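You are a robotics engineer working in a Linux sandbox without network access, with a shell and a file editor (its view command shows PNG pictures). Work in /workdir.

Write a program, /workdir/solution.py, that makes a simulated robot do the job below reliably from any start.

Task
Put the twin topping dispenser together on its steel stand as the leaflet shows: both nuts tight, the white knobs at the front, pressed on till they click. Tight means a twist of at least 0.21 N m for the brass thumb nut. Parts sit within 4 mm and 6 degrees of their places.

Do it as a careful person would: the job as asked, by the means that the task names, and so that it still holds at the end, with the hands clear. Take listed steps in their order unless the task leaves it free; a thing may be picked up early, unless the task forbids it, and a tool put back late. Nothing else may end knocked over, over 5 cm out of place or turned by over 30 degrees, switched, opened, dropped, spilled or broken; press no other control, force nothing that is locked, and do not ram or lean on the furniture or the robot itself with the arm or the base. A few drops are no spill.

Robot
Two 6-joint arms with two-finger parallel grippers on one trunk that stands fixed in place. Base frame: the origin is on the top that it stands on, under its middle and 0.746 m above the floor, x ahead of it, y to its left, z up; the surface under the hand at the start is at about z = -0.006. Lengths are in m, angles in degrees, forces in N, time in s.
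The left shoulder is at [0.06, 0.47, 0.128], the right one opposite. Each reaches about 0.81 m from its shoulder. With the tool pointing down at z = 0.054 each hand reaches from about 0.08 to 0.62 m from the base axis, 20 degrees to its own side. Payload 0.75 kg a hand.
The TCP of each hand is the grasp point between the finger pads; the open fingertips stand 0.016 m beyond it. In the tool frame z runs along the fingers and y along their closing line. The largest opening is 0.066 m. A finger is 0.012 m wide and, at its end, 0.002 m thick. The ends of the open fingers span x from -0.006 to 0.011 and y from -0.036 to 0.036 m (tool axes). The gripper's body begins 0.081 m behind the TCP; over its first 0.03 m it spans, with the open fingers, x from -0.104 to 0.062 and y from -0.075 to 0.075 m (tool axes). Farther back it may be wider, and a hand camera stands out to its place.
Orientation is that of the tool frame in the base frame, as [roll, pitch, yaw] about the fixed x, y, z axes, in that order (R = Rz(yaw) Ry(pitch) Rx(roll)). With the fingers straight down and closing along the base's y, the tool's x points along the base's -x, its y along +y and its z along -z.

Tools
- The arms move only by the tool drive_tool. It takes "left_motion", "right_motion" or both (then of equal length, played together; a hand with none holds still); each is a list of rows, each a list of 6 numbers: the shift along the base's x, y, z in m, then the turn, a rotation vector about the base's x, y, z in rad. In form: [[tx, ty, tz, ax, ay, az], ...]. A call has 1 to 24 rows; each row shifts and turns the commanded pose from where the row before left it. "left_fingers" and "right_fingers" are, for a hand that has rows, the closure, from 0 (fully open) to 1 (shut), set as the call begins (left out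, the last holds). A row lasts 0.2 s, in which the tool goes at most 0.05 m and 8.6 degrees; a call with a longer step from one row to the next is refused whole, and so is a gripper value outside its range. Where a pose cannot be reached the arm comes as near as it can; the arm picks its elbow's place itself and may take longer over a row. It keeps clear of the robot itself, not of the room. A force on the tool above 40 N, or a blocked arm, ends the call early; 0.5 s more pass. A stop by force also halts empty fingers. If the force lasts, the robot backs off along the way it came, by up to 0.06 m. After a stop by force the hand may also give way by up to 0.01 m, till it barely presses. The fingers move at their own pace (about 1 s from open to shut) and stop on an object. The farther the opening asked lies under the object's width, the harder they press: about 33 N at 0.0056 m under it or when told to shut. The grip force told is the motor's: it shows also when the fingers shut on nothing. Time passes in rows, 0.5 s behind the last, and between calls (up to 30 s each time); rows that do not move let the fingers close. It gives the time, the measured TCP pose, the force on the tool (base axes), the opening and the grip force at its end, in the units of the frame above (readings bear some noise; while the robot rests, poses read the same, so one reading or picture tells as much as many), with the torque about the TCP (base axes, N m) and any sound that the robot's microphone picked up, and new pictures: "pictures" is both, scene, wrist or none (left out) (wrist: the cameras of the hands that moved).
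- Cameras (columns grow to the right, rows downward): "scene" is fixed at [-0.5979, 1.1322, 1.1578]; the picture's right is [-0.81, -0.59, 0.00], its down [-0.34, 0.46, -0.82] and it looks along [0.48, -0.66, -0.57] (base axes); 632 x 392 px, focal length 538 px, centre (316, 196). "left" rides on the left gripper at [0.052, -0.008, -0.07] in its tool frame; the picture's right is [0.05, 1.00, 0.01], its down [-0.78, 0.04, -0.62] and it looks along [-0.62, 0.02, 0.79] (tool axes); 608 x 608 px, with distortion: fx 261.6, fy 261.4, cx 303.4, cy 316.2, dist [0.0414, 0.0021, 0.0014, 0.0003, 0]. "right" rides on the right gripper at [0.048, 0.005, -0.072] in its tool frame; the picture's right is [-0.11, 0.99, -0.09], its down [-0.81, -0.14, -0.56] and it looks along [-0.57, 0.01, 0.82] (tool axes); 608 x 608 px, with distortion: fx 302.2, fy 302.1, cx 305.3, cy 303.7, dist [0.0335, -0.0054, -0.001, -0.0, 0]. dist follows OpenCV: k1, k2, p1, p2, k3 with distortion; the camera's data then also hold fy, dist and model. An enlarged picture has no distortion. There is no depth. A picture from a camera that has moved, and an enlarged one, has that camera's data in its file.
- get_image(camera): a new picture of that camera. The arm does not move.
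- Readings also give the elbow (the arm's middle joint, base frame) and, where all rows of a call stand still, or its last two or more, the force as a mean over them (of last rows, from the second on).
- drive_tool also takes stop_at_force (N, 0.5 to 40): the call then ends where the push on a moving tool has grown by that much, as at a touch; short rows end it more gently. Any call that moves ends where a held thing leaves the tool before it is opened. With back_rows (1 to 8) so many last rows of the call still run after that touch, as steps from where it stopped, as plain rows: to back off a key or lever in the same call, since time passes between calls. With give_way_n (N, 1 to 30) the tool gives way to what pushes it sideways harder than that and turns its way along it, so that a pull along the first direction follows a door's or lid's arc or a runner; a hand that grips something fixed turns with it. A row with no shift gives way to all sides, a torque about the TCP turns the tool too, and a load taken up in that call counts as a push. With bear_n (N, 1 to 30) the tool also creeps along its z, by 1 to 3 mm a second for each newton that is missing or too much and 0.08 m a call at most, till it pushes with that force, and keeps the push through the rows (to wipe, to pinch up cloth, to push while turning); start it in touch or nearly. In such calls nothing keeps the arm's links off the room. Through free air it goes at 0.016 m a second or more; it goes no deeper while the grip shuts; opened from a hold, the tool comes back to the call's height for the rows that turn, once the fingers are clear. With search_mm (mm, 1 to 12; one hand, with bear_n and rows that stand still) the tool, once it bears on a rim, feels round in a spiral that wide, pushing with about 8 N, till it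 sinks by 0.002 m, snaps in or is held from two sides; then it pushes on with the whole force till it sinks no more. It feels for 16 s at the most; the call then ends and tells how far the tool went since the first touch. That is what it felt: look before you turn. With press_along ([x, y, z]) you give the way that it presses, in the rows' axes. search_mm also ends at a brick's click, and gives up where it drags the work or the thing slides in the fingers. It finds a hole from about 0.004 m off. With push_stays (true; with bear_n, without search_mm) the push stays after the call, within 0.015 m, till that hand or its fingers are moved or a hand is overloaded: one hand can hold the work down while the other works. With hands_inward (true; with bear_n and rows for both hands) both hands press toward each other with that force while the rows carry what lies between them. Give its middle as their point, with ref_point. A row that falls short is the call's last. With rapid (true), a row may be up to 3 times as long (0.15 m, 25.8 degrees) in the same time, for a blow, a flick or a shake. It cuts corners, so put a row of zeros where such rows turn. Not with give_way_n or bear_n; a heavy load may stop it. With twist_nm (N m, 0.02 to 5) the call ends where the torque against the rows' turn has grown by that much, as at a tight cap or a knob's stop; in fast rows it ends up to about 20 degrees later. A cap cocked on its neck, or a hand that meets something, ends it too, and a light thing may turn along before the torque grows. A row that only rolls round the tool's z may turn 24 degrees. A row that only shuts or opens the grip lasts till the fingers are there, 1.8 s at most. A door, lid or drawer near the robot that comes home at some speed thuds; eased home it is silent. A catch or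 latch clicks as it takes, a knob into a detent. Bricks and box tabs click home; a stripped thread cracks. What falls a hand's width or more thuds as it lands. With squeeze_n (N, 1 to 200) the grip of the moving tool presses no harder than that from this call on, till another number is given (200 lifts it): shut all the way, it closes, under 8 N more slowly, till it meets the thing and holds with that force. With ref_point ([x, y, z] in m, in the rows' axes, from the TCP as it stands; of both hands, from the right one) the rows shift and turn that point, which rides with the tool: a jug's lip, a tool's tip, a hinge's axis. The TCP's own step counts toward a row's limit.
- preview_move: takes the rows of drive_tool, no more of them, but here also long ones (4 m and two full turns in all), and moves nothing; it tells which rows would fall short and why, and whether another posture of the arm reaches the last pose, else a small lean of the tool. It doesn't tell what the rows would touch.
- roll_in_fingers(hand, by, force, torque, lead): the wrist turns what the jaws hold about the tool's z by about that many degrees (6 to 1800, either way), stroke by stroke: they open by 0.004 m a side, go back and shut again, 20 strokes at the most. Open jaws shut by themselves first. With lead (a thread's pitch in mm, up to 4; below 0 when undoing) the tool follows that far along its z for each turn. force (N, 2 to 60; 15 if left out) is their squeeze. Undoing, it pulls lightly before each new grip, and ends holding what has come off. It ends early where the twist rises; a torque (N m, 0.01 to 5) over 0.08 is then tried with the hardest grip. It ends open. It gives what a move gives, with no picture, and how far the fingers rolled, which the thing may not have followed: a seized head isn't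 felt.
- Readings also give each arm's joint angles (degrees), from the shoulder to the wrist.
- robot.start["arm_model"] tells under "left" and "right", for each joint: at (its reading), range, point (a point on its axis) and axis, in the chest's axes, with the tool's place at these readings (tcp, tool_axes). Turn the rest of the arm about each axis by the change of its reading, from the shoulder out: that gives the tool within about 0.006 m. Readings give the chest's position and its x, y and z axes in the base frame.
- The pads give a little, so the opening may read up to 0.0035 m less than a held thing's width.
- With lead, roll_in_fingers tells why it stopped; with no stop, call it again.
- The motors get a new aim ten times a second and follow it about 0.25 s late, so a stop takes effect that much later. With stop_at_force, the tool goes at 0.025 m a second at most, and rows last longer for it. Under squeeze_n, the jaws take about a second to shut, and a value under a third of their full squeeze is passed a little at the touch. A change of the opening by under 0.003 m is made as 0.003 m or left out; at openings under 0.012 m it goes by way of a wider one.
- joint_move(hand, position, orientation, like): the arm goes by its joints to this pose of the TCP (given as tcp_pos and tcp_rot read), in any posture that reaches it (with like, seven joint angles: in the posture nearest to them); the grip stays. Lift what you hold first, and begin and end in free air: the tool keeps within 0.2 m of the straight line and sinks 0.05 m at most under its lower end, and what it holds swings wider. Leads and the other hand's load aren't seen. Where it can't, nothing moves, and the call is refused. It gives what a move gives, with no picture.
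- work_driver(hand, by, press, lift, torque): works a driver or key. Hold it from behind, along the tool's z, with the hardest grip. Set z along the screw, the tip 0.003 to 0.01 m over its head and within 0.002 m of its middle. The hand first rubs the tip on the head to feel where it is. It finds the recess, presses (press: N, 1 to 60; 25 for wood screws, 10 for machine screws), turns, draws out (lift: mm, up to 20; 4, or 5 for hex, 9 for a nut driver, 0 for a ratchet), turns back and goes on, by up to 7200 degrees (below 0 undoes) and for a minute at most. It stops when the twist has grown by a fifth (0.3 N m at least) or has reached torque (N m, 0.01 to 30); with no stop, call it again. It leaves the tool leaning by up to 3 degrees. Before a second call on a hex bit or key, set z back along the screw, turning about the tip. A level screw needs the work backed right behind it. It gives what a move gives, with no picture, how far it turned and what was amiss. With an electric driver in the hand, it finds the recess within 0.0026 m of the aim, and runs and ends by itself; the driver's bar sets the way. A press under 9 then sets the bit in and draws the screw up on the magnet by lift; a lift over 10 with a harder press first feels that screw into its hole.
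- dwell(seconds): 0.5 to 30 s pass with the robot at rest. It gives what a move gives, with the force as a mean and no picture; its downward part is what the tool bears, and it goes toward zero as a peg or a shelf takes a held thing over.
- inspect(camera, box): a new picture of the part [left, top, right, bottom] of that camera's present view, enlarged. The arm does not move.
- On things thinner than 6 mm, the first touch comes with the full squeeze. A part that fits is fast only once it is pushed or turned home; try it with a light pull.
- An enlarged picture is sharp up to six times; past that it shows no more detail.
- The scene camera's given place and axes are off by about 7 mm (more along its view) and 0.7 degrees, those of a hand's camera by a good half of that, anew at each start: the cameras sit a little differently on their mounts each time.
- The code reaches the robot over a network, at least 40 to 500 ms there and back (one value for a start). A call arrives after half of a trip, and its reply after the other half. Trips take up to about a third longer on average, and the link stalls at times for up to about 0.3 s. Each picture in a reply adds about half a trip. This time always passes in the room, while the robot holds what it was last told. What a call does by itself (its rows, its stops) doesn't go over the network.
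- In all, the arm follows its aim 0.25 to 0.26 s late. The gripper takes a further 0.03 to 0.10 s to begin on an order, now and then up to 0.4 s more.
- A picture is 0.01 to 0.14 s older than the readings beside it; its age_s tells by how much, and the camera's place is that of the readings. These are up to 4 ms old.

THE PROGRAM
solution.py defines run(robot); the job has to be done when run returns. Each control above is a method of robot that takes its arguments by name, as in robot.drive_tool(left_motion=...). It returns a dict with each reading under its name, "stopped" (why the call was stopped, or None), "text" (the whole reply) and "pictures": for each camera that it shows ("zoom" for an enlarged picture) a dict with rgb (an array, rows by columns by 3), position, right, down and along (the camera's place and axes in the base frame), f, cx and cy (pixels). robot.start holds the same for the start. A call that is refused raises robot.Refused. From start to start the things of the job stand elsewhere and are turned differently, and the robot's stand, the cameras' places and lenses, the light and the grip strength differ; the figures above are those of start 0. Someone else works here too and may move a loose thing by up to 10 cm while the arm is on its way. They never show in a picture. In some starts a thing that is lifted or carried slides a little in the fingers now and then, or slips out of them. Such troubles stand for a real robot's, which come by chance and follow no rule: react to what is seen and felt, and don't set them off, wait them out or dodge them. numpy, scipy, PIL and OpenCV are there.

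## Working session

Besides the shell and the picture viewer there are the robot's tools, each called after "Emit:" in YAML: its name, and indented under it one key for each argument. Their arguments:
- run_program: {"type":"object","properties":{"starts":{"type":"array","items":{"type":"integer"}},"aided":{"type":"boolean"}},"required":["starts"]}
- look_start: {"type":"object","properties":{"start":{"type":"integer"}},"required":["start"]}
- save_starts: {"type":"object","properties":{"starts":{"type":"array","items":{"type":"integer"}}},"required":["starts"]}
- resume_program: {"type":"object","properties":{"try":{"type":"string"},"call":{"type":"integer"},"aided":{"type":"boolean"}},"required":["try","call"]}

Start 0 reads:
time: 0.0
left_tcp_pos: [0.3949, 0.4694, 0.2026]
left_tcp_rot: [179.9, -0.9, 179.7]
left_force: [-0.2, -0.3, -0.2]
left_ft_torque: [0.0, -0.03, 0.02]
left_gripper_width: 0.0659
left_grasp_force: 0.0
left_joint angles: [0.2, -3.8, 0.0, 99.3, -0.1, 85.4, -0.2]
left_elbow: [0.1, 0.4702, 0.4311]
right_tcp_pos: [0.2663, -0.3904, 0.3325]
right_tcp_rot: [-179.7, -0.4, 180.0]
right_force: [-0.1, -1.6, 0.0]
right_ft_torque: [-0.02, -0.06, -0.01]
right_gripper_width: 0.0659
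right_grasp_force: 0.1
right_joint angles: [21.2, -22.3, 0.0, 92.0, -0.2, 110.8, 21.2]
right_elbow: [0.0051, -0.4911, 0.4281]
chest position: [0.0001, -0.0001, 0.128]
chest axes: [[1.0, 0.0, 0.0], [0.0, 1.0, 0.0], [0.0, 0.0, 1.0]]
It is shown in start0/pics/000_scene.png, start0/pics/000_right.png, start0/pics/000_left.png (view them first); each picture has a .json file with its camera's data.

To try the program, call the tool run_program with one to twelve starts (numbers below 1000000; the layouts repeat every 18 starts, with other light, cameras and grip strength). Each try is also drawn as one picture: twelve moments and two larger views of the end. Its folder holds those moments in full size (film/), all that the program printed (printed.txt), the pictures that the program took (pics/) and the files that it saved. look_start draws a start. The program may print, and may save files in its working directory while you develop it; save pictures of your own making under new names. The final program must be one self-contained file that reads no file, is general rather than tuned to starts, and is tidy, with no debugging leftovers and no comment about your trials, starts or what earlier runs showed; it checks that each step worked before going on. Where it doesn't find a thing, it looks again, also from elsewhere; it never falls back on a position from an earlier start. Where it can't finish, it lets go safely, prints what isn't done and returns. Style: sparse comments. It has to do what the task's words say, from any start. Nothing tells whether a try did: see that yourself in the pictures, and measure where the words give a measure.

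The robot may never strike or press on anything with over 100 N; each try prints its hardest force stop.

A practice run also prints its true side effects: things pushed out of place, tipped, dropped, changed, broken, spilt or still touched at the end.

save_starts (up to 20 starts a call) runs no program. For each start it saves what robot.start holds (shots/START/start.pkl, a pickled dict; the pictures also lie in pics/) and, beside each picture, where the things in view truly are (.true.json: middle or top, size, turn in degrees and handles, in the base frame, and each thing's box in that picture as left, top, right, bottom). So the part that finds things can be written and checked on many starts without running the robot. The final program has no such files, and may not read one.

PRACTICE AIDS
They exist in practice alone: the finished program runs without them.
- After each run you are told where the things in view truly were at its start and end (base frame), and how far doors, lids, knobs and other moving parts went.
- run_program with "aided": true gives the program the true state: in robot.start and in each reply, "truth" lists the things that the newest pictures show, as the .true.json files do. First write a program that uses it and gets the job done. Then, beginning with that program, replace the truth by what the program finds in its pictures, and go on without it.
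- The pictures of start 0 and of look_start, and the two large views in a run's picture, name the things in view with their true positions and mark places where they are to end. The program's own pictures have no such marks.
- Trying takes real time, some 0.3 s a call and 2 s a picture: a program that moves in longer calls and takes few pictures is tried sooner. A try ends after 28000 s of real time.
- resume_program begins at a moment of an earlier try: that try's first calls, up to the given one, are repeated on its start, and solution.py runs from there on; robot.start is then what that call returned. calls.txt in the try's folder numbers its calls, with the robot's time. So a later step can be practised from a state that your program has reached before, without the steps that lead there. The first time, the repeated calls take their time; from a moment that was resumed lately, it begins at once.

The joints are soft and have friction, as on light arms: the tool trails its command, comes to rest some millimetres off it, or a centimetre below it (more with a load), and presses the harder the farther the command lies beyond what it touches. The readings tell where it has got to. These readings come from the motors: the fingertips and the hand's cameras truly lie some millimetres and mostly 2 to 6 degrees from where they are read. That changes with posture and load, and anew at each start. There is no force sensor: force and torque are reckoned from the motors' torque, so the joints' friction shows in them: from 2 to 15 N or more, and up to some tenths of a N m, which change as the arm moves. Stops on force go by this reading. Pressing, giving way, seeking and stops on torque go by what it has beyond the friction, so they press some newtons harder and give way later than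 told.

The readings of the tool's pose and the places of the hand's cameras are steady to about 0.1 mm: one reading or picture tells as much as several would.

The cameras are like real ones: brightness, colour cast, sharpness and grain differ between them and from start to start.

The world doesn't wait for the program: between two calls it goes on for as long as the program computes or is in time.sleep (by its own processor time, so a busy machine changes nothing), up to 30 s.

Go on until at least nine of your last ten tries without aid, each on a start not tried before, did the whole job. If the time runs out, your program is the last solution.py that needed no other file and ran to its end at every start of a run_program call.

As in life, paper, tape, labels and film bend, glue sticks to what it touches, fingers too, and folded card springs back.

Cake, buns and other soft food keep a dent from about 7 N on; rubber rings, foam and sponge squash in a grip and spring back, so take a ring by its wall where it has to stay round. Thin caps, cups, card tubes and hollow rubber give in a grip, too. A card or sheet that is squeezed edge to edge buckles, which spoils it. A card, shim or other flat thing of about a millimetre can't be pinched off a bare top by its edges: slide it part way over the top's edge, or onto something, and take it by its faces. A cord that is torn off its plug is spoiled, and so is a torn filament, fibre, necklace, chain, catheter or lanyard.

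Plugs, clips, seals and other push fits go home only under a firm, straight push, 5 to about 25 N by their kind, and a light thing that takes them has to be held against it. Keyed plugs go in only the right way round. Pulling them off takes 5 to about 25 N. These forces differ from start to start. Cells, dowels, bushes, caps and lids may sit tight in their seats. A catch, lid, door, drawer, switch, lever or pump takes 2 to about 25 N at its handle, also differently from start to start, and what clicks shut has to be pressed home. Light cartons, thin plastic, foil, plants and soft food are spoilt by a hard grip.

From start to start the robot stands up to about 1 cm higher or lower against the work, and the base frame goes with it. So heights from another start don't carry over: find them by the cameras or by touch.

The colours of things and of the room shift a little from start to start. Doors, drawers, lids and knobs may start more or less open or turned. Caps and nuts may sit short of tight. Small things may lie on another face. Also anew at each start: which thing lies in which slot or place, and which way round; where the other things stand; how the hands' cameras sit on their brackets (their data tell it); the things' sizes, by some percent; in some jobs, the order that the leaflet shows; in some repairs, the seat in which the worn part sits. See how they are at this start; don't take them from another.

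```bash
cd /workdir; ls -laR . | head -50; cat start0/pics/*.json; nproc; free -g; python3 --version
```

```text
.:
total 16
drwxr-xr-x  4 agent agent 4096 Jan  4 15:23 .
drwxr-xr-x 22 root  root  4096 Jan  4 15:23 ..
drwxr-xr-x  2 agent agent 4096 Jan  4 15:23 pics
drwxr-xr-x  3 agent agent 4096 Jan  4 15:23 start0

./pics:
total 8
drwxr-xr-x 2 agent agent 4096 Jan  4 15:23 .
drwxr-xr-x 4 agent agent 4096 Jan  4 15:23 ..

./start0:
total 12
drwxr-xr-x 3 agent agent 4096 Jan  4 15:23 .
drwxr-xr-x 4 agent agent 4096 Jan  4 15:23 ..
drwxr-xr-x 2 agent agent 4096 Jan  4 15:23 pics

./start0/pics:
total 1344
drwxr-xr-x 2 agent agent   4096 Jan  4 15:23 .
drwxr-xr-x 3 agent agent   4096 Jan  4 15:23 ..
-rw-r--r-- 1 agent agent    273 Jan  1  1970 000_left.json
-rw-r--r-- 1 agent agent 483189 Jan  1  1970 000_left.png
-rw-r--r-- 1 agent agent    274 Jan  1  1970 000_right.json
-rw-r--r-- 1 agent agent 456671 Jan  1  1970 000_right.png
-rw-r--r-- 1 agent agent    199 Jan  1  1970 000_scene.json
-rw-r--r-- 1 agent agent 412922 Jan  1  1970 000_scene.png
{"position": [0.343, 0.4607, 0.2728], "right": [-0.044, 0.999, -0.0069], "down": [0.7944, 0.0392, 0.6061], "along": [0.6058, 0.0212, -0.7953], "f": 261.6, "cx": 303.4, "cy": 316.2, "fy": 261.4, "dist": [0.0414, 0.0021, 0.0014, 0.0003, 0], "model": "radial", "age_s": 0.049}{"position": [0.2194, -0.3837, 0.4052], "right": [0.1097, 0.9903, 0.086], "down": [0.8166, -0.1391, 0.5602], "along": [0.5667, 0.0088, -0.8239], "f": 302.2, "cx": 305.3, "cy": 303.7, "fy": 302.1, "dist": [0.0335, -0.0054, -0.001, -0.0, 0], "model": "radial", "age_s": 0.041}{"position": [-0.5979, 1.1322, 1.1578], "right": [-0.8082, -0.589, 0.0], "down": [-0.3371, 0.4626, -0.8199], "along": [0.4829, -0.6626, -0.5724], "f": 538.5, "cx": 316.0, "cy": 196.0, "age_s":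 0.051}2
               total        used        free      shared  buff/cache   available
Mem:               3           0           3           0           0           3
Swap:              0           0           0
Python 3.13.15
```

View /workdir/start0/pics/000_scene.png

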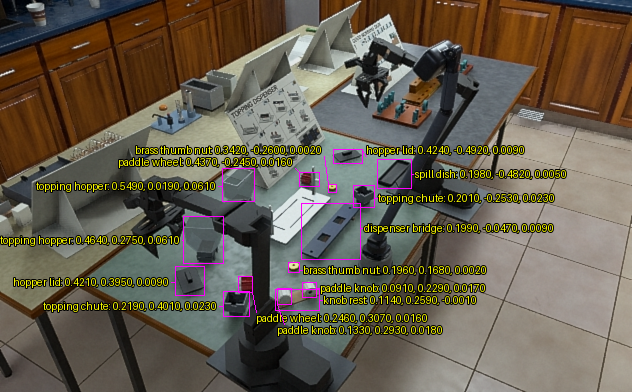

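View /workdir/start0/pics/000_right.png

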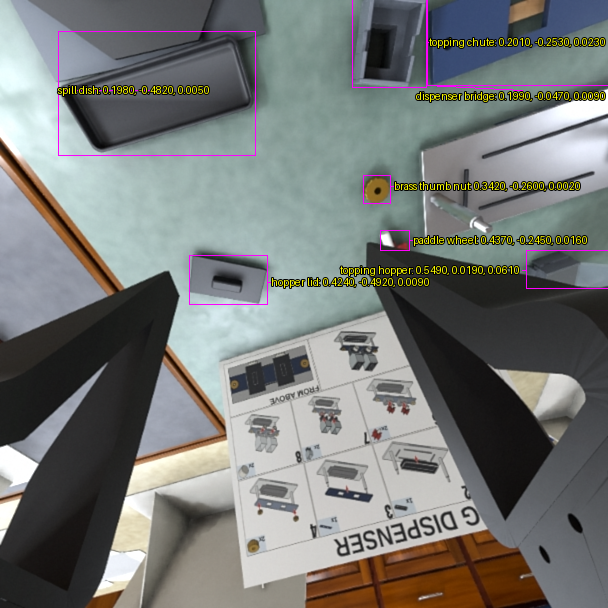

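View /workdir/start0/pics/000_left.png

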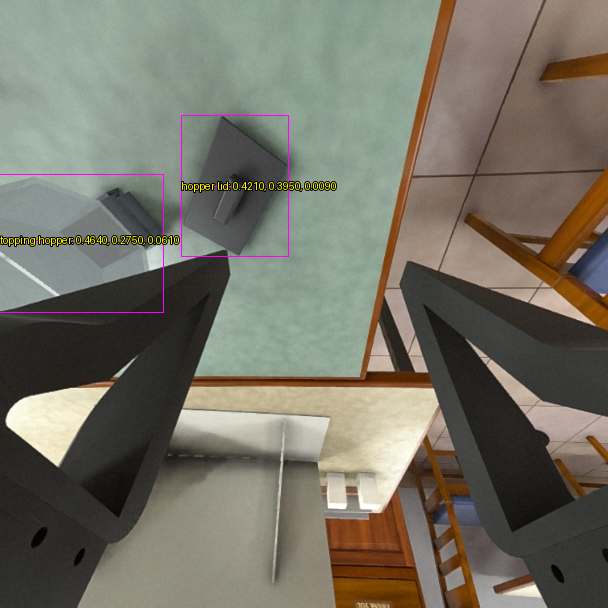

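Emit:
save_starts:
  starts: [0,1,2,3,4,5,6,7,8,9,10,11,12,13,14,15,16,17]

```text
shots/0: start.pkl, pics/000_scene.true.json, pics/000_right.true.json, pics/000_left.true.json
shots/1: start.pkl, pics/000_scene.true.json, pics/000_right.true.json, pics/000_left.true.json
shots/2: start.pkl, pics/000_scene.true.json, pics/000_right.true.json, pics/000_left.true.json
shots/3: start.pkl, pics/000_scene.true.json, pics/000_right.true.json, pics/000_left.true.json
shots/4: start.pkl, pics/000_scene.true.json, pics/000_right.true.json, pics/000_left.true.json
shots/5: start.pkl, pics/000_scene.true.json, pics/000_right.true.json, pics/000_left.true.json
shots/6: start.pkl, pics/000_scene.true.json, pics/000_right.true.json, pics/000_left.true.json
shots/7: start.pkl, pics/000_scene.true.json, pics/000_right.true.json, pics/000_left.true.json
shots/8: start.pkl, pics/000_scene.true.json, pics/000_right.true.json, pics/000_left.true.json
shots/9: start.pkl, pics/000_scene.true.json, pics/000_right.true.json, pics/000_left.true.json
shots/10: start.pkl, pics/000_scene.true.json, pics/000_right.true.json, pics/000_left.true.json
shots/11: start.pkl, pics/000_scene.true.json, pics/000_right.true.json, pics/000_left.true.json
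shots/12: start.pkl, pics/000_scene.true.json, pics/000_right.true.json, pics/000_left.true.json
shots/13: start.pkl, pics/000_scene.true.json, pics/000_right.true.json, pics/000_left.true.json
shots/14: start.pkl, pics/000_scene.true.json, pics/000_right.true.json, pics/000_left.true.json
shots/15: start.pkl, pics/000_scene.true.json, pics/000_right.true.json, pics/000_left.true.json
shots/16: start.pkl, pics/000_scene.true.json, pics/000_right.true.json, pics/000_left.true.json
shots/17: start.pkl, pics/000_scene.true.json, pics/000_right.true.json, pics/000_left.true.json
```

```bash
cd /workdir; ls -R shots/0; cat shots/0/pics/000_scene.true.json; echo; cat shots/0/pics/000_right.true.json; python3 -c "
import pickle
d=pickle.load(open('shots/0/start.pkl','rb'))
for k,v in d.items():
    if k=='pictures':
        for c,p in v.items(): print(c,{a:(b if a!='rgb' else b.shape) for a,b in p.items()})
    else: print(k,repr(v))
"; pip list 2>/dev/null; which gcc g++ cc
```

```text
shots/0:
pics
start.pkl

shots/0/pics:
000_left.json
000_left.png
000_left.true.json
000_right.json
000_right.png
000_right.true.json
000_scene.json
000_scene.png
000_scene.true.json
{"time_s": 0.0, "things": [{"name": "spill dish", "centre": [0.198, -0.482, 0.005], "size": [0.183, 0.06, 0.022], "yaw": -87.0, "tilt": 0, "foot_top_z": [-0.006, 0.015], "box": [377, 159, 411, 188]}, {"name": "dispenser bridge", "centre": [0.199, -0.047, 0.009], "size": [0.301, 0.06, 0.009], "yaw": 95.0, "tilt": 0, "foot_top_z": [0.005, 0.014], "box": [301, 203, 360, 259]}, {"name": "topping chute", "centre": [0.219, 0.401, 0.023], "size": [0.06, 0.049, 0.058], "yaw": -151.0, "tilt": 0, "foot_top_z": [-0.006, 0.052], "box": [223, 291, 249, 316]}, {"name": "paddle wheel", "centre": [0.246, 0.307, 0.016], "size": [0.048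, 0.044, 0.077], "yaw": -50.0, "tilt": 90, "foot_top_z": [-0.006, 0.037], "box": [238, 276, 252, 292]}, {"name": "topping hopper", "centre": [0.464, 0.275, 0.061], "size": [0.068, 0.103, 0.134], "yaw": -59.0, "tilt": 0, "foot_top_z": [-0.006, 0.128], "box": [183, 216, 223, 263]}, {"name": "hopper lid", "centre": [0.421, 0.395, 0.009], "size": [0.062, 0.105, 0.03], "yaw": 61.0, "tilt": 0, "foot_top_z": [-0.006, 0.024], "box": [175, 266, 204, 295]}, {"name": "topping chute", "centre": [0.201, -0.253, 0.023], "size": [0.06, 0.049, 0.058], "yaw": 165.0, "tilt": 0, "foot_top_z": [-0.006, 0.052], "box": [353, 185, 374, 207]}, {"name": "paddle wheel", "centre": [0.437, -0.245, 0.016], "size": [0.048, 0.044, 0.077], "yaw": -74.0, "tilt": 90, "foot_top_z": [-0.006, 0.037], "box": [299, 172, 319, 186]}, {"name": "topping hopper", "centre": [0.549, 0.019, 0.061], "size": [0.068, 0.103, 0.134], "yaw": -171.0, "tilt": 0, "foot_top_z": [-0.006, 0.128], "box": [222, 168, 254, 201]}, {"name": "hopper lid", "centre": [0.424, -0.492, 0.009], "size": [0.062, 0.105, 0.03], "yaw": -27.0, "tilt": 0, "foot_top_z": [-0.006, 0.024], "box": [333, 149, 362, 163]}, {"name": "brass thumb nut", "centre": [0.196, 0.168, 0.002], "size": [0.032, 0.032, 0.017], "yaw": -92.0, "tilt": 0, "foot_top_z": [-0.006, 0.011], "box": [288, 262, 299, 272]}, {"name": "paddle knob", "centre": [0.133, 0.293, 0.018], "size": [0.037, 0.037, 0.028], "yaw": -130.0, "tilt": 90, "foot_top_z": [-0.005, 0.04], "box": [277, 288, 291, 304]}, {"name": "brass thumb nut", "centre": [0.342, -0.26, 0.002], "size": [0.032, 0.032, 0.017], "yaw": -88.0, "tilt": 0, "foot_top_z": [-0.006, 0.011], "box": [328, 184, 336, 192]}, {"name": "paddle knob", "centre": [0.091, 0.229, 0.017], "size": [0.037, 0.037, 0.028], "yaw": 55.0, "tilt": 90, "foot_top_z":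 [-0.005, 0.039], "box": [302, 282, 316, 297]}, {"name": "knob rest", "centre": [0.114, 0.259, -0.001], "size": [0.128, 0.043, 0.01], "yaw": -119.0, "tilt": 0, "foot_top_z": [-0.006, 0.004], "box": [275, 289, 319, 310]}]}
{"time_s": 0.0, "things": [{"name": "spill dish", "centre": [0.198, -0.482, 0.005], "size": [0.183, 0.06, 0.022], "yaw": -87.0, "tilt": 0, "foot_top_z": [-0.006, 0.015], "box": [58, 31, 255, 155]}, {"name": "dispenser bridge", "centre": [0.199, -0.047, 0.009], "size": [0.301, 0.06, 0.009], "yaw": 95.0, "tilt": 0, "foot_top_z": [0.005, 0.014], "box": [427, -9, 618, 85]}, {"name": "topping chute", "centre": [0.219, 0.401, 0.023], "size": [0.06, 0.049, 0.058], "yaw": -151.0, "tilt": 0, "foot_top_z": [-0.006, 0.052]}, {"name": "paddle wheel", "centre": [0.246, 0.307, 0.016], "size": [0.048, 0.044, 0.077], "yaw": -50.0, "tilt": 90, "foot_top_z": [-0.006, 0.037]}, {"name": "topping hopper", "centre": [0.464, 0.275, 0.061], "size": [0.068, 0.103, 0.134], "yaw": -59.0, "tilt": 0, "foot_top_z": [-0.006, 0.128]}, {"name": "hopper lid", "centre": [0.421, 0.395, 0.009], "size": [0.062, 0.105, 0.03], "yaw": 61.0, "tilt": 0, "foot_top_z": [-0.006, 0.024]}, {"name": "topping chute", "centre": [0.201, -0.253, 0.023], "size": [0.06, 0.049, 0.058], "yaw": 165.0, "tilt": 0, "foot_top_z": [-0.006, 0.052], "box": [352, -5, 426, 87]}, {"name": "paddle wheel", "centre": [0.437, -0.245, 0.016], "size": [0.048, 0.044, 0.077], "yaw": -74.0, "tilt": 90, "foot_top_z": [-0.006, 0.037], "box": [380, 230, 409, 250]}, {"name": "topping hopper", "centre": [0.549, 0.019, 0.061], "size": [0.068, 0.103, 0.134], "yaw": -171.0, "tilt": 0, "foot_top_z": [-0.006, 0.128], "box": [526, 250, 612, 288]}, {"name": "hopper lid", "centre": [0.424, -0.492, 0.009], "size": [0.062, 0.105, 0.03], "yaw":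 -27.0, "tilt": 0, "foot_top_z": [-0.006, 0.024], "box": [189, 255, 267, 304]}, {"name": "brass thumb nut", "centre": [0.196, 0.168, 0.002], "size": [0.032, 0.032, 0.017], "yaw": -92.0, "tilt": 0, "foot_top_z": [-0.006, 0.011]}, {"name": "paddle knob", "centre": [0.133, 0.293, 0.018], "size": [0.037, 0.037, 0.028], "yaw": -130.0, "tilt": 90, "foot_top_z": [-0.005, 0.04]}, {"name": "brass thumb nut", "centre": [0.342, -0.26, 0.002], "size": [0.032, 0.032, 0.017], "yaw": -88.0, "tilt": 0, "foot_top_z": [-0.006, 0.011], "box": [363, 175, 390, 203]}, {"name": "paddle knob", "centre": [0.091, 0.229, 0.017], "size": [0.037, 0.037, 0.028], "yaw": 55.0, "tilt": 90, "foot_top_z": [-0.005, 0.039]}, {"name": "knob rest", "centre": [0.114, 0.259, -0.001], "size": [0.128, 0.043, 0.01], "yaw": -119.0, "tilt": 0, "foot_top_z": [-0.006, 0.004]}]}stopped None
text 'time: 0.0\nleft_tcp_pos: [0.3949, 0.4694, 0.2026]\nleft_tcp_rot: [179.9, -0.9, 179.7]\nleft_force: [-0.2, -0.3, -0.2]\nleft_ft_torque: [0.0, -0.03, 0.02]\nleft_gripper_width: 0.0659\nleft_grasp_force: 0.0\nleft_joint angles: [0.2, -3.8, 0.0, 99.3, -0.1, 85.4, -0.2]\nleft_elbow: [0.1, 0.4702, 0.4311]\nright_tcp_pos: [0.2663, -0.3904, 0.3325]\nright_tcp_rot: [-179.7, -0.4, 180.0]\nright_force: [-0.1, -1.6, 0.0]\nright_ft_torque: [-0.02, -0.06, -0.01]\nright_gripper_width: 0.0659\nright_grasp_force: 0.1\nright_joint angles: [21.2, -22.3, 0.0, 92.0, -0.2, 110.8, 21.2]\nright_elbow: [0.0051, -0.4911, 0.4281]\nchest position: [0.0001, -0.0001, 0.128]\nchest axes: [[1.0, 0.0, 0.0], [0.0, 1.0, 0.0], [0.0, 0.0, 1.0]]'
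time 0.0
left_tcp_pos [0.3949, 0.4694, 0.2026]
left_tcp_rot [179.9, -0.9, 179.7]
left_force [-0.2, -0.3, -0.2]
left_ft_torque [0.0, -0.03, 0.02]
left_gripper_width 0.0659
left_grasp_force 0.0
left_joint angles [0.2, -3.8, 0.0, 99.3, -0.1, 85.4, -0.2]
left_elbow [0.1, 0.4702, 0.4311]
right_tcp_pos [0.2663, -0.3904, 0.3325]
right_tcp_rot [-179.7, -0.4, 180.0]
right_force [-0.1, -1.6, 0.0]
right_ft_torque [-0.02, -0.06, -0.01]
right_gripper_width 0.0659
right_grasp_force 0.1
right_joint angles [21.2, -22.3, 0.0, 92.0, -0.2, 110.8, 21.2]
right_elbow [0.0051, -0.4911, 0.4281]
chest position [0.0001, -0.0001, 0.128]
chest axes [[1.0, 0.0, 0.0], [0.0, 1.0, 0.0], [0.0, 0.0, 1.0]]
scene {'position': array([-0.5979,  1.1322,  1.1578]), 'right': array([-0.8082, -0.589 ,  0.    ]), 'down': array([-0.3371,  0.4626, -0.8199]), 'along': array([ 0.4829, -0.6626, -0.5724]), 'f': 538.5, 'cx': 316.0, 'cy': 196.0, 'age_s': 0.051, 'rgb': (392, 632, 3)}
right {'position': array([ 0.2194, -0.3837,  0.4052]), 'right': array([0.1097, 0.9903, 0.086 ]), 'down': array([ 0.8166, -0.1391,  0.5602]), 'along': array([ 0.5667,  0.0088, -0.8239]), 'f': 302.2, 'cx': 305.3, 'cy': 303.7, 'fy': 302.1, 'dist': array([ 0.0335, -0.0054, -0.001 , -0.    ,  0.    ]), 'model': 'radial', 'age_s': 0.041, 'rgb': (608, 608, 3)}
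left {'position': array([0.343 , 0.4607, 0.2728]), 'right': array([-0.044 ,  0.999 , -0.0069]), 'down': array([0.7944, 0.0392, 0.6061]), 'along': array([ 0.6058,  0.0212, -0.7953]), 'f': 261.6, 'cx': 303.4, 'cy': 316.2, 'fy': 261.4, 'dist': array([0.0414, 0.0021, 0.0014, 0.0003, 0.    ]), 'model': 'radial', 'age_s': 0.049, 'rgb': (608, 608, 3)}
arm_model {'left': {'at': [0.17, -3.8, 0.0, 99.35, -0.14, 85.44, -0.21], 'range': [[-175.0, 175.0], [-104.0, 70.0], [0.0, 0.0], [2.0, 178.0], [-175.0, 175.0], [-105.0, 126.0], [-175.0, 175.0]], 'point': [[0.06, 0.47, -0.048], [0.06, 0.47, 0.0], [0.06, 0.47, 0.0], [0.0995, 0.4699, 0.3033], [0.2986, 0.4693, 0.284], [0.3981, 0.469, 0.2743], [0.3963, 0.4693, 0.1696]], 'axis': [[0.0, 0.0, -1.0], [0.0029, 1.0, 0.0], [0.0, 0.0, 0.0], [0.0029, 1.0, 0.0], [-0.9953, 0.0029, 0.0967], [0.0032, 1.0, 0.0025], [0.0173, -0.0025, 0.9998]], 'slides': [False, False, False, False, False, False, False], 'tcp': [0.3948, 0.4695, 0.0746], 'tool_axes': [[-0.9998, 0.0059, 0.0165], [0.006, 1.0, 0.0024], [-0.0165, 0.0025, -0.9999]]}, 'right': {'at': [21.23, -22.28, 0.0, 91.99, -0.15, 110.78, 21.15], 'range': [[-175.0, 175.0], [-104.0, 70.0], [0.0, 0.0], [2.0, 178.0], [-175.0, 175.0], [-105.0, 126.0], [-175.0, 175.0]], 'point': [[0.06, -0.47, -0.048], [0.06, -0.47, 0.0], [0.06, -0.47, 0.0], [0.0053, -0.4912, 0.3002], [0.1802, -0.4233, 0.3696], [0.2676, -0.3894, 0.4042], [0.2669, -0.3899, 0.2995]], 'axis': [[0.0, 0.0, 1.0], [-0.3621, 0.9322, 0.0], [0.0, 0.0, 0.0], [-0.3621, 0.9322, 0.0], [0.8743, 0.3396, 0.3468], [-0.3612, 0.9325, -0.0025], [-0.0071, -0.0054, -1.0]], 'slides': [False, False, False, False, False, False, False], 'tcp': [0.2663, -0.3904, 0.2045], 'tool_axes': [[-1.0, 0.0004, 0.0063], [0.0004, 1.0, -0.0054], [-0.0063, -0.0054, -1.0]]}}which: no gcc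 in (/usr/local/sbin:/usr/local/bin:/usr/sbin:/usr/bin:/sbin:/bin)
which: no g++ in (/usr/local/sbin:/usr/local/bin:/usr/sbin:/usr/bin:/sbin:/bin)
which: no cc in (/usr/local/sbin:/usr/local/bin:/usr/sbin:/usr/bin:/sbin:/bin)
```

```bash
cd /workdir; python3 -c "
import numpy, scipy, cv2, PIL; print(numpy.__version__, scipy.__version__, cv2.__version__, PIL.__version__)
import pkgutil; print([m.name for m in pkgutil.iter_modules() if 'site-packages' in str(m.module_finder)])
"
lscpu | head -30
python3 -c "
import pickle, numpy as np
from PIL import Image
ims=[pickle.load(open(f'shots/{i}/start.pkl','rb'))['pictures']['scene']['rgb'] for i in range(18)]
for k in range(3):
    a=ims[k*6:k*6+6]
    Image.fromarray(np.vstack([np.hstack(a[j*2:j*2+2]) for j in range(3)])).save(f'/tmp/sc{k}.png')
"
```

```text
2.3.5 1.16.1 4.12.0 12.3.0
['OpenGL', 'PIL', 'absl', 'etils', 'fsspec', 'glfw', 'importlib_resources', 'mujoco', 'numpy', 'scipy', 'typing_extensions', 'zipp']bash: lscpu: command not found
```

View /tmp/sc0.png

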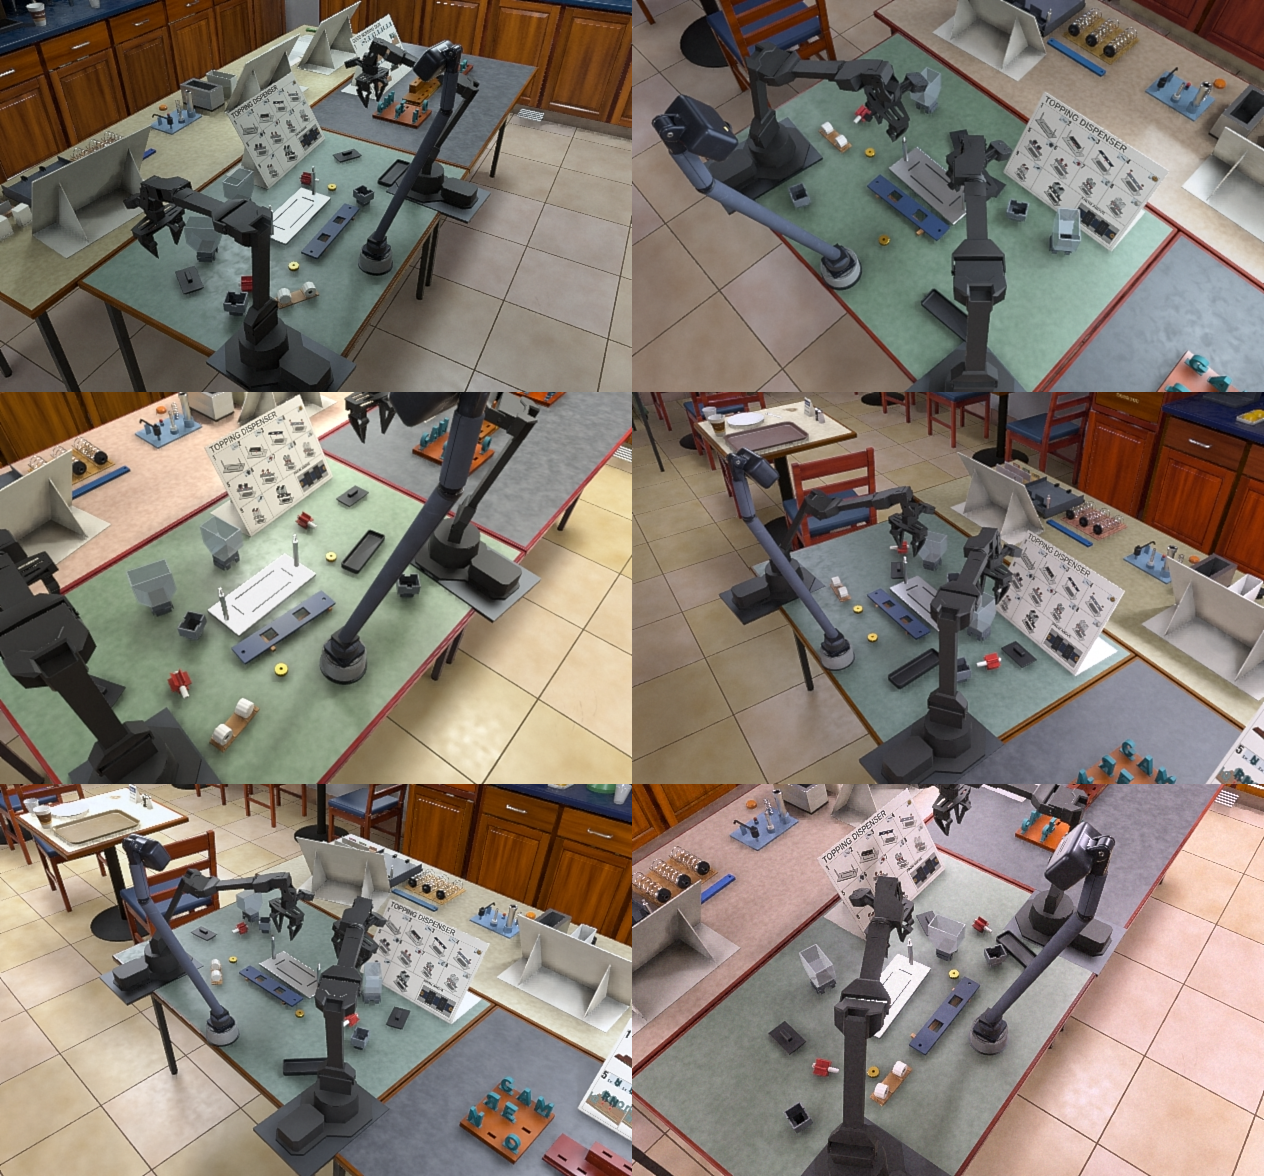

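```bash
cd /workdir; cat > /tmp/lay.py <<'E'
import json, pickle, numpy as np, cv2
tiles=[]
col={'spill dish':(80,80,80),'dispenser bridge':(200,80,0),'topping chute':(0,0,0),'paddle wheel':(0,0,255),'topping hopper':(200,200,0),'hopper lid':(150,0,150),'brass thumb nut':(0,180,220),'paddle knob':(0,160,0),'knob rest':(0,100,200)}
allT={}
for i in range(18):
    T={}
    for c in ['scene','left','right']:
        for t in json.load(open(f'shots/{i}/pics/000_{c}.true.json'))['things']:
            T[(t['name'],tuple(t['centre']))]=t
    allT[i]=list(T.values())
    d=pickle.load(open(f'shots/{i}/start.pkl','rb'))
    im=np.full((260,420,3),255,np.uint8)
    P=lambda x,y:(int(210-y*320),int(240-x*320))
    for t in T.values():
        c=t['centre'];s=t['size'];a=np.radians(t['yaw'])
        sx,sy=(s[0],s[1]) if t['tilt']<45 else (s[2],s[0])
        pts=[P(c[0]+np.cos(a)*u*sx/2-np.sin(a)*v*sy/2,c[1]+np.sin(a)*u*sx/2+np.cos(a)*v*sy/2) for u,v in[(1,1),(1,-1),(-1,-1),(-1,1)]]
        cv2.polylines(im,[np.array(pts)],True,col.get(t['name'],(128,128,128)),1)
    for y in (.47,-.47): cv2.circle(im,P(.06,y),10,(0,0,0),-1)
    cv2.putText(im,str(i),(5,20),0,.6,(0,0,0)); cv2.rectangle(im,(0,0),(419,259),(0,0,0))
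    tiles.append(im)
    print(i,len(T),d['left_tcp_pos'],d['left_tcp_rot'],d['right_tcp_pos'],d['right_tcp_rot'],d['pictures']['scene']['position'],[ (round(p['f']),p['rgb'].shape[:2]) for p in d['pictures'].values()])
cv2.imwrite('/tmp/lay.png',np.vstack([np.hstack(tiles[j*3:j*3+3]) for j in range(6)]))
names=sorted({t['name'] for v in allT.values() for t in v})
for n in names:
    L=[t for v in allT.values() for t in v if t['name']==n]
    print(n,len(L),'size',np.min([t['size'] for t in L],0),np.max([t['size'] for t in L],0),'c',np.min([t['centre'] for t in L],0),np.max([t['centre'] for t in L],0),'tilt',{t['tilt'] for t in L}, {k for t in L for k in t})
    print('   yaw',[int(t['yaw']) for t in L])
E
python3 /tmp/lay.py
```

```text
0 15 [0.3949, 0.4694, 0.2026] [179.9, -0.9, 179.7] [0.2663, -0.3904, 0.3325] [-179.7, -0.4, 180.0] [-0.5979  1.1322  1.1578] [(538, (392, 632)), (302, (608, 608)), (262, (608, 608))]
1 16 [0.2663, 0.1105, 0.2829] [179.2, -0.5, 179.7] [0.3287, -0.127, 0.2059] [-179.5, -0.6, -179.6] [-0.1522 -0.6307  1.277 ] [(510, (392, 632)), (284, (608, 608)), (321, (608, 608))]
2 15 [0.3949, 0.4708, 0.2028] [-179.9, -0.9, 180.0] [0.2889, -0.3498, 0.3239] [-179.6, -0.6, -179.9] [-0.4107  0.4357  0.9219] [(472, (392, 632)), (290, (608, 608)), (294, (608, 608))]
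3 16 [0.3461, 0.0653, 0.2388] [179.2, -0.6, 179.6] [0.3721, -0.2905, 0.2383] [-179.6, -0.6, -179.8] [-0.5389 -1.1735  1.2115] [(538, (392, 632)), (280, (608, 608)), (261, (608, 608))]
4 16 [0.3461, 0.0664, 0.2118] [179.2, -0.6, 179.8] [0.3074, -0.2837, 0.2931] [-179.4, -0.4, -179.8] [-0.6423 -1.1458  1.2404] [(538, (392, 632)), (266, (608, 608)), (264, (608, 608))]
5 16 [0.2873, 0.0166, 0.2134] [178.9, -0.5, 179.7] [0.4037, -0.4262, 0.2578] [-179.8, -0.9, -179.9] [-0.3245  0.6846  1.2583] [(538, (392, 632)), (295, (608, 608)), (259, (608, 608))]
6 16 [0.3489, 0.0461, 0.2059] [179.2, -0.6, 179.7] [0.293, -0.1967, 0.2755] [-179.4, -0.5, -179.7] [-0.343   1.0863  1.379 ] [(538, (392, 632)), (271, (608, 608)), (310, (608, 608))]
7 16 [0.3953, 0.4704, 0.2035] [-179.9, -0.8, -180.0] [0.3415, -0.4677, 0.3126] [-180.0, -0.7, -180.0] [-0.344   0.6644  0.7352] [(468, (392, 632)), (298, (608, 608)), (237, (608, 608))]
8 15 [0.3952, 0.4712, 0.2032] [-180.0, -0.8, -180.0] [0.2996, -0.347, 0.3382] [-179.8, -0.7, -179.9] [ 0.2299 -0.7024  0.9601] [(362, (392, 632)), (287, (608, 608)), (258, (608, 608))]
9 15 [0.3962, 0.4692, 0.2701] [179.9, -0.8, 180.0] [0.3489, -0.4343, 0.2752] [180.0, -0.7, -179.9] [-0.2825  0.5515  0.8991] [(450, (392, 632)), (299, (608, 608)), (272, (608, 608))]
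10 16 [0.3963, 0.4693, 0.2695] [179.9, -0.9, 180.0] [0.4004, -0.4049, 0.275] [-179.7, -0.8, 180.0] [-0.1869  0.6197  0.9262] [(416, (392, 632)), (257, (608, 608)), (290, (608, 608))]
11 16 [0.3451, 0.0701, 0.2127] [179.2, -0.6, 179.7] [0.3445, -0.2344, 0.2603] [-179.6, -0.8, -179.9] [-0.1065  0.8587  1.1757] [(538, (392, 632)), (278, (608, 608)), (314, (608, 608))]
12 16 [0.351, 0.0264, 0.2142] [179.2, -0.5, 179.7] [0.3448, -0.2354, 0.242] [-179.4, -0.7, -179.9] [-0.2611 -1.0899  1.402 ] [(538, (392, 632)), (296, (608, 608)), (285, (608, 608))]
13 16 [0.2883, -0.0042, 0.2072] [179.2, -0.4, 179.7] [0.3156, -0.3654, 0.2578] [-179.7, -0.5, -179.9] [-0.343   0.7073  1.224 ] [(538, (392, 632)), (305, (608, 608)), (248, (608, 608))]
14 16 [0.2878, 0.0042, 0.2113] [179.2, -0.4, 179.6] [0.4023, -0.3741, 0.2683] [-179.7, -0.7, -179.9] [-0.0896 -0.1855  1.4328] [(522, (392, 632)), (293, (608, 608)), (282, (608, 608))]
15 16 [0.4014, 0.5924, 0.1982] [-179.5, -1.6, -179.8] [0.3021, -0.2884, 0.3127] [-179.6, -0.7, -179.8] [ 0.0511 -0.565   0.9817] [(398, (392, 632)), (282, (608, 608)), (242, (608, 608))]
16 16 [0.3299, 0.1228, 0.2059] [179.3, -0.5, 179.6] [0.3555, -0.2178, 0.2062] [-179.5, -0.5, -179.8] [-0.2053 -1.0986  0.9214] [(538, (392, 632)), (301, (608, 608)), (243, (608, 608))]
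17 16 [0.3341, 0.1117, 0.2101] [179.2, -0.6, 179.7] [0.3012, -0.1837, 0.2528] [-179.3, -0.6, -179.7] [-0.2609 -0.9727  0.9504] [(538, (392, 632)), (280, (608, 608)), (270, (608, 608))]
brass thumb nut 35 size [0.028 0.028 0.015] [0.032 0.032 0.017] c [ 0.077 -0.296 -0.002] [0.379 0.307 0.008] tilt {0} {'name', 'tilt', 'centre', 'box', 'foot_top_z', 'size', 'yaw'}
   yaw [-92, -88, -86, -12, -111, -78, 79, 32, -77, 99, -111, -93, 51, 15, -44, -175, -28, -72, -118, -114, 161, 178, 138, 115, -82, -54, 140, -97, -85, 67, 43, -40, -86, -63, -97]
bridge rest 11 size [0.186 0.056 0.011] [0.208 0.062 0.013] c [ 0.141 -0.09  -0.004] [0.285 0.097 0.006] tilt {0} {'name', 'tilt', 'centre', 'box', 'foot_top_z', 'size', 'yaw'}
   yaw [-85, -92, -86, -93, -105, -84, -88, -115, -88, -112, -94]
dispenser bridge 18 size [0.259 0.052 0.007] [0.302 0.06  0.009] c [ 0.133 -0.072  0.006] [0.293 0.097 0.016] tilt {0} {'name', 'tilt', 'centre', 'box', 'foot_top_z', 'size', 'yaw'}
   yaw [95, 99, 89, 88, 94, 90, 80, 81, 99, 64, 76, 90, -91, 93, -112, 86, 89, 90]
dispenser stand 11 size [0.259 0.111 0.116] [0.302 0.129 0.135] c [ 0.308 -0.039  0.051] [0.392 0.088 0.066] tilt {0} {'name', 'tilt', 'centre', 'box', 'foot_top_z', 'size', 'yaw'}
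   yaw [-85, -93, -90, -85, -83, -81, -96, -81, -93, -98, -91]
hopper lid 36 size [0.054 0.091 0.026] [0.063 0.106 0.03 ] c [ 0.193 -0.546  0.004] [0.593 0.543 0.014] tilt {0} {'name', 'tilt', 'centre', 'box', 'foot_top_z', 'size', 'yaw'}
   yaw [61, -27, 153, 15, -61, -174, 144, 173, 9, -67, -100, -123, 115, -166, -82, -28, 72, 173, 82, 17, -178, 67, 33, -142, -19, 128, 113, -20, 63, -5, -40, -77, 66, -92, 119, 24]
knob rest 7 size [0.112 0.037 0.008] [0.128 0.043 0.01 ] c [ 0.114  0.174 -0.006] [0.262 0.325 0.004] tilt {0} {'name', 'tilt', 'centre', 'foot_top_z', 'size', 'yaw'}
   yaw [-119, -107, -82, -76, -71, -39, -63]
leaflet 5 size [0.388 0.178 0.245] [0.429 0.197 0.271] c [ 0.548 -0.427  0.115] [ 0.666 -0.273  0.13 ] tilt {0} {'name', 'tilt', 'centre', 'box', 'foot_top_z', 'size', 'yaw'}
   yaw [-81, -92, -96, -91, -91]
paddle knob 35 size [0.032 0.032 0.024] [0.037 0.037 0.028] c [0.03  0.14  0.011] [0.278 0.449 0.022] tilt {90} {'name', 'tilt', 'centre', 'foot_top_z', 'size', 'yaw'}
   yaw [-130, 55, -88, 92, 104, -68, 78, 78, -33, -33, 104, 97, -23, 68, 73, 64, 103, 98, 88, 88, -79, 104, 90, 90, 60, -32, 22, 77, -86, 143, 141, 117, -64, -118, 64]
paddle wheel 36 size [0.042 0.037 0.067] [0.049 0.044 0.078] c [ 0.187 -0.396  0.01 ] [0.519 0.459 0.02 ] tilt {90} {'name', 'tilt', 'centre', 'box', 'foot_top_z', 'size', 'yaw'}
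   yaw [-50, -74, -71, -55, -101, -85, -125, -112, -93, -87, -71, -100, -58, -80, -54, -74, -53, -72, -99, -96, -91, -127, -110, -84, -65, -97, -78, -86, -95, -108, -55, -125, -92, -100, -92, -111]
spill dish 18 size [0.157 0.052 0.018] [0.183 0.06  0.022] c [ 0.024 -0.499  0.   ] [ 0.393 -0.081  0.009] tilt {0} {'name', 'tilt', 'centre', 'box', 'foot_top_z', 'size', 'yaw'}
   yaw [-87, -80, -73, -178, -41, 161, 36, 44, -89, -166, -5, -94, -11, 76, 119, 153, 73, -10]
topping chute 36 size [0.052 0.043 0.05 ] [0.06  0.05  0.058] c [ 0.033 -0.459  0.017] [0.552 0.465 0.028] tilt {0} {'name', 'tilt', 'centre', 'box', 'foot_top_z', 'size', 'yaw'}
   yaw [-151, 165, -104, 124, -56, -132, 52, -113, -133, 23, 161, -127, -129, 153, -13, 122, 84, -167, 172, 15, 56, 112, 34, 2, -36, -87, -170, -151, -60, 59, 26, 166, -98, 166, -31, -95]
topping hopper 36 size [0.058 0.089 0.116] [0.068 0.104 0.135] c [ 0.262 -0.48   0.051] [0.669 0.515 0.066] tilt {0} {'name', 'tilt', 'centre', 'box', 'foot_top_z', 'size', 'yaw'}
   yaw [-59, -171, -73, 134, 166, 102, 25, 101, 93, -44, -109, -83, -147, 105, 164, -26, 140, -105, -91, -69, -116, -108, 64, -31, 23, -3, 2, -167, 14, 19, -121, -162, -153, 153, -146, 13]
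```

View /tmp/lay.png

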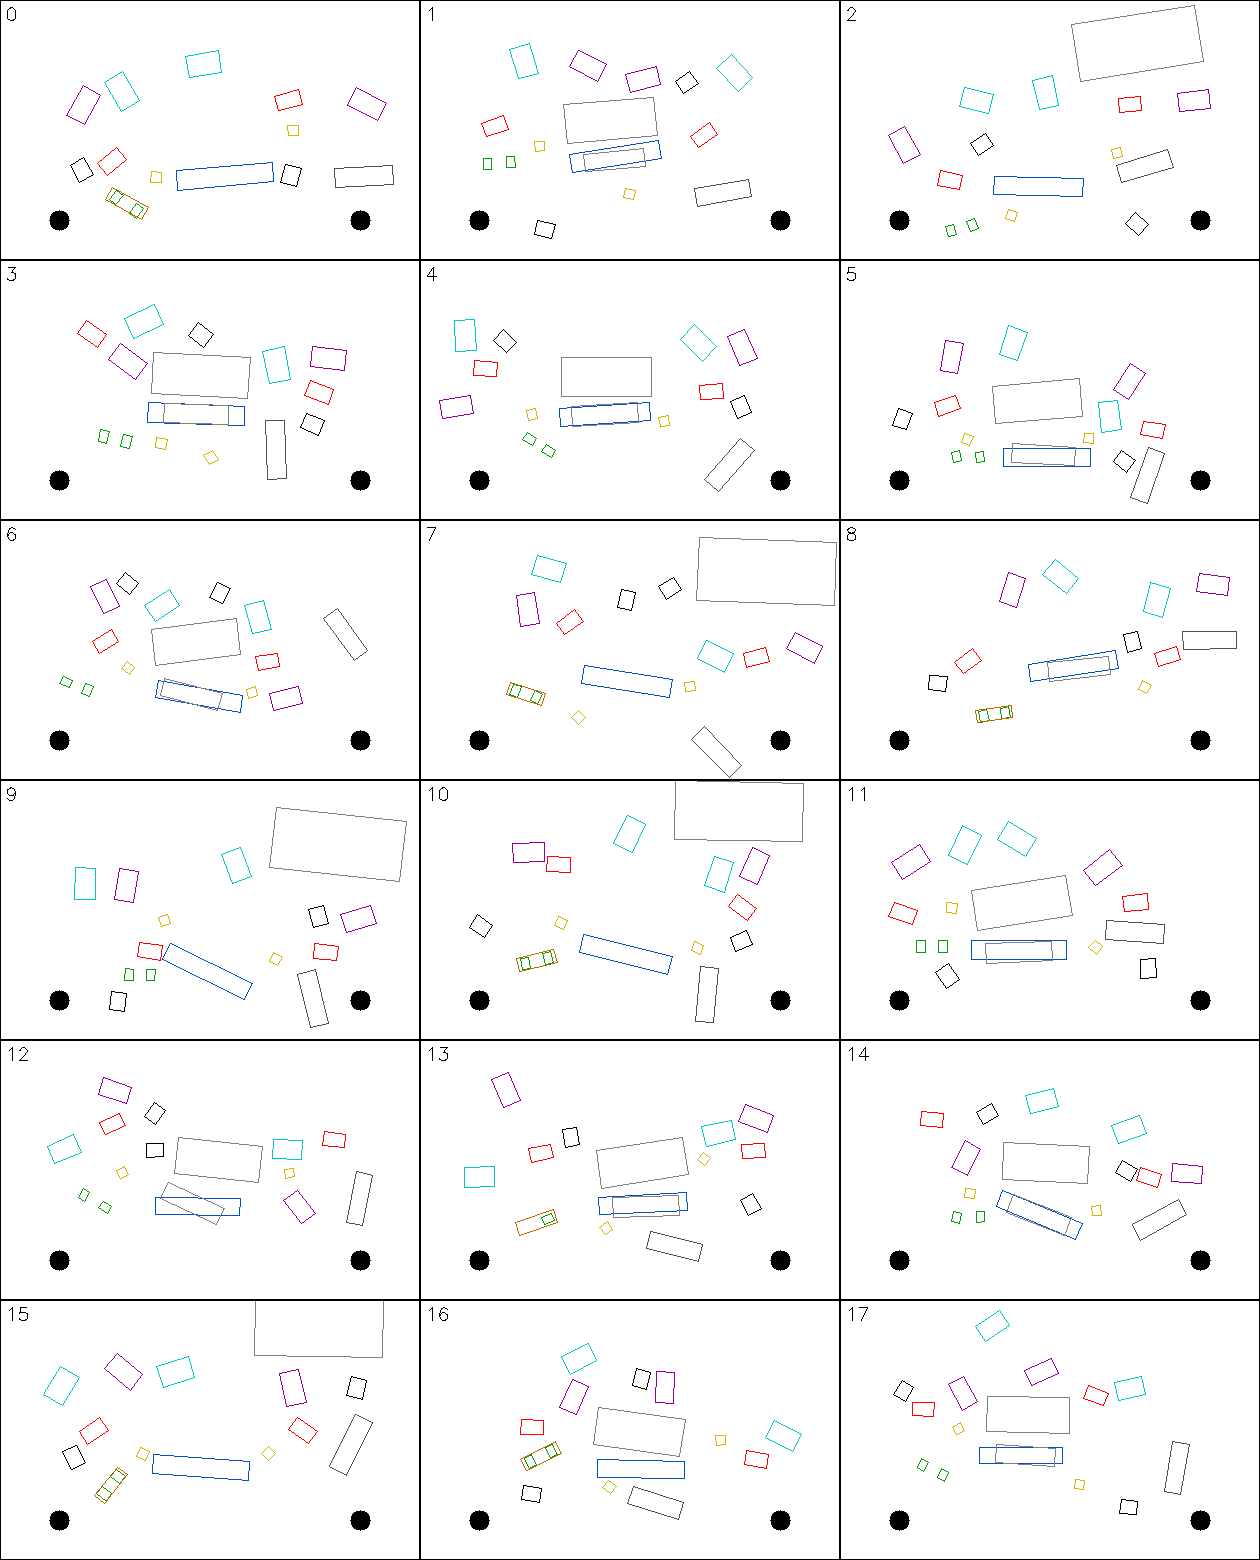

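```bash
cd /workdir; cat > solution.py <<'E'
import numpy as np, time, os, sys
def run(robot):
    print(os.getcwd(), sys.version, [m for m in dir(robot) if not m.startswith('_')])
    r=robot.drive_tool(right_motion=[[0.02,0.008,-0.01,0,0,0]]*5+[[0]*6]*2,pictures='wrist')
    print(r['text']); print(list(r.keys()))
    for box in ([190,250,500,560],[200,250,360,410],[320,250,480,410],[200,380,360,540],[320,380,480,540]):
        t=time.time()
        r=robot.inspect(camera='right',box=box)
        print(time.time()-t,r['text']); print({k:(v if k!='rgb' else v.shape) for k,v in r['pictures']['zoom'].items()})
    for box in ([220,70,330,190],[260,160,400,270],[170,200,330,330]):
        r=robot.inspect(camera='scene',box=box)
        print(r['text']); print({k:(v if k!='rgb' else v.shape) for k,v in r['pictures']['zoom'].items()})
    print(r.keys()); print(r.get('truth'))
E
```

```text
(no output)
```

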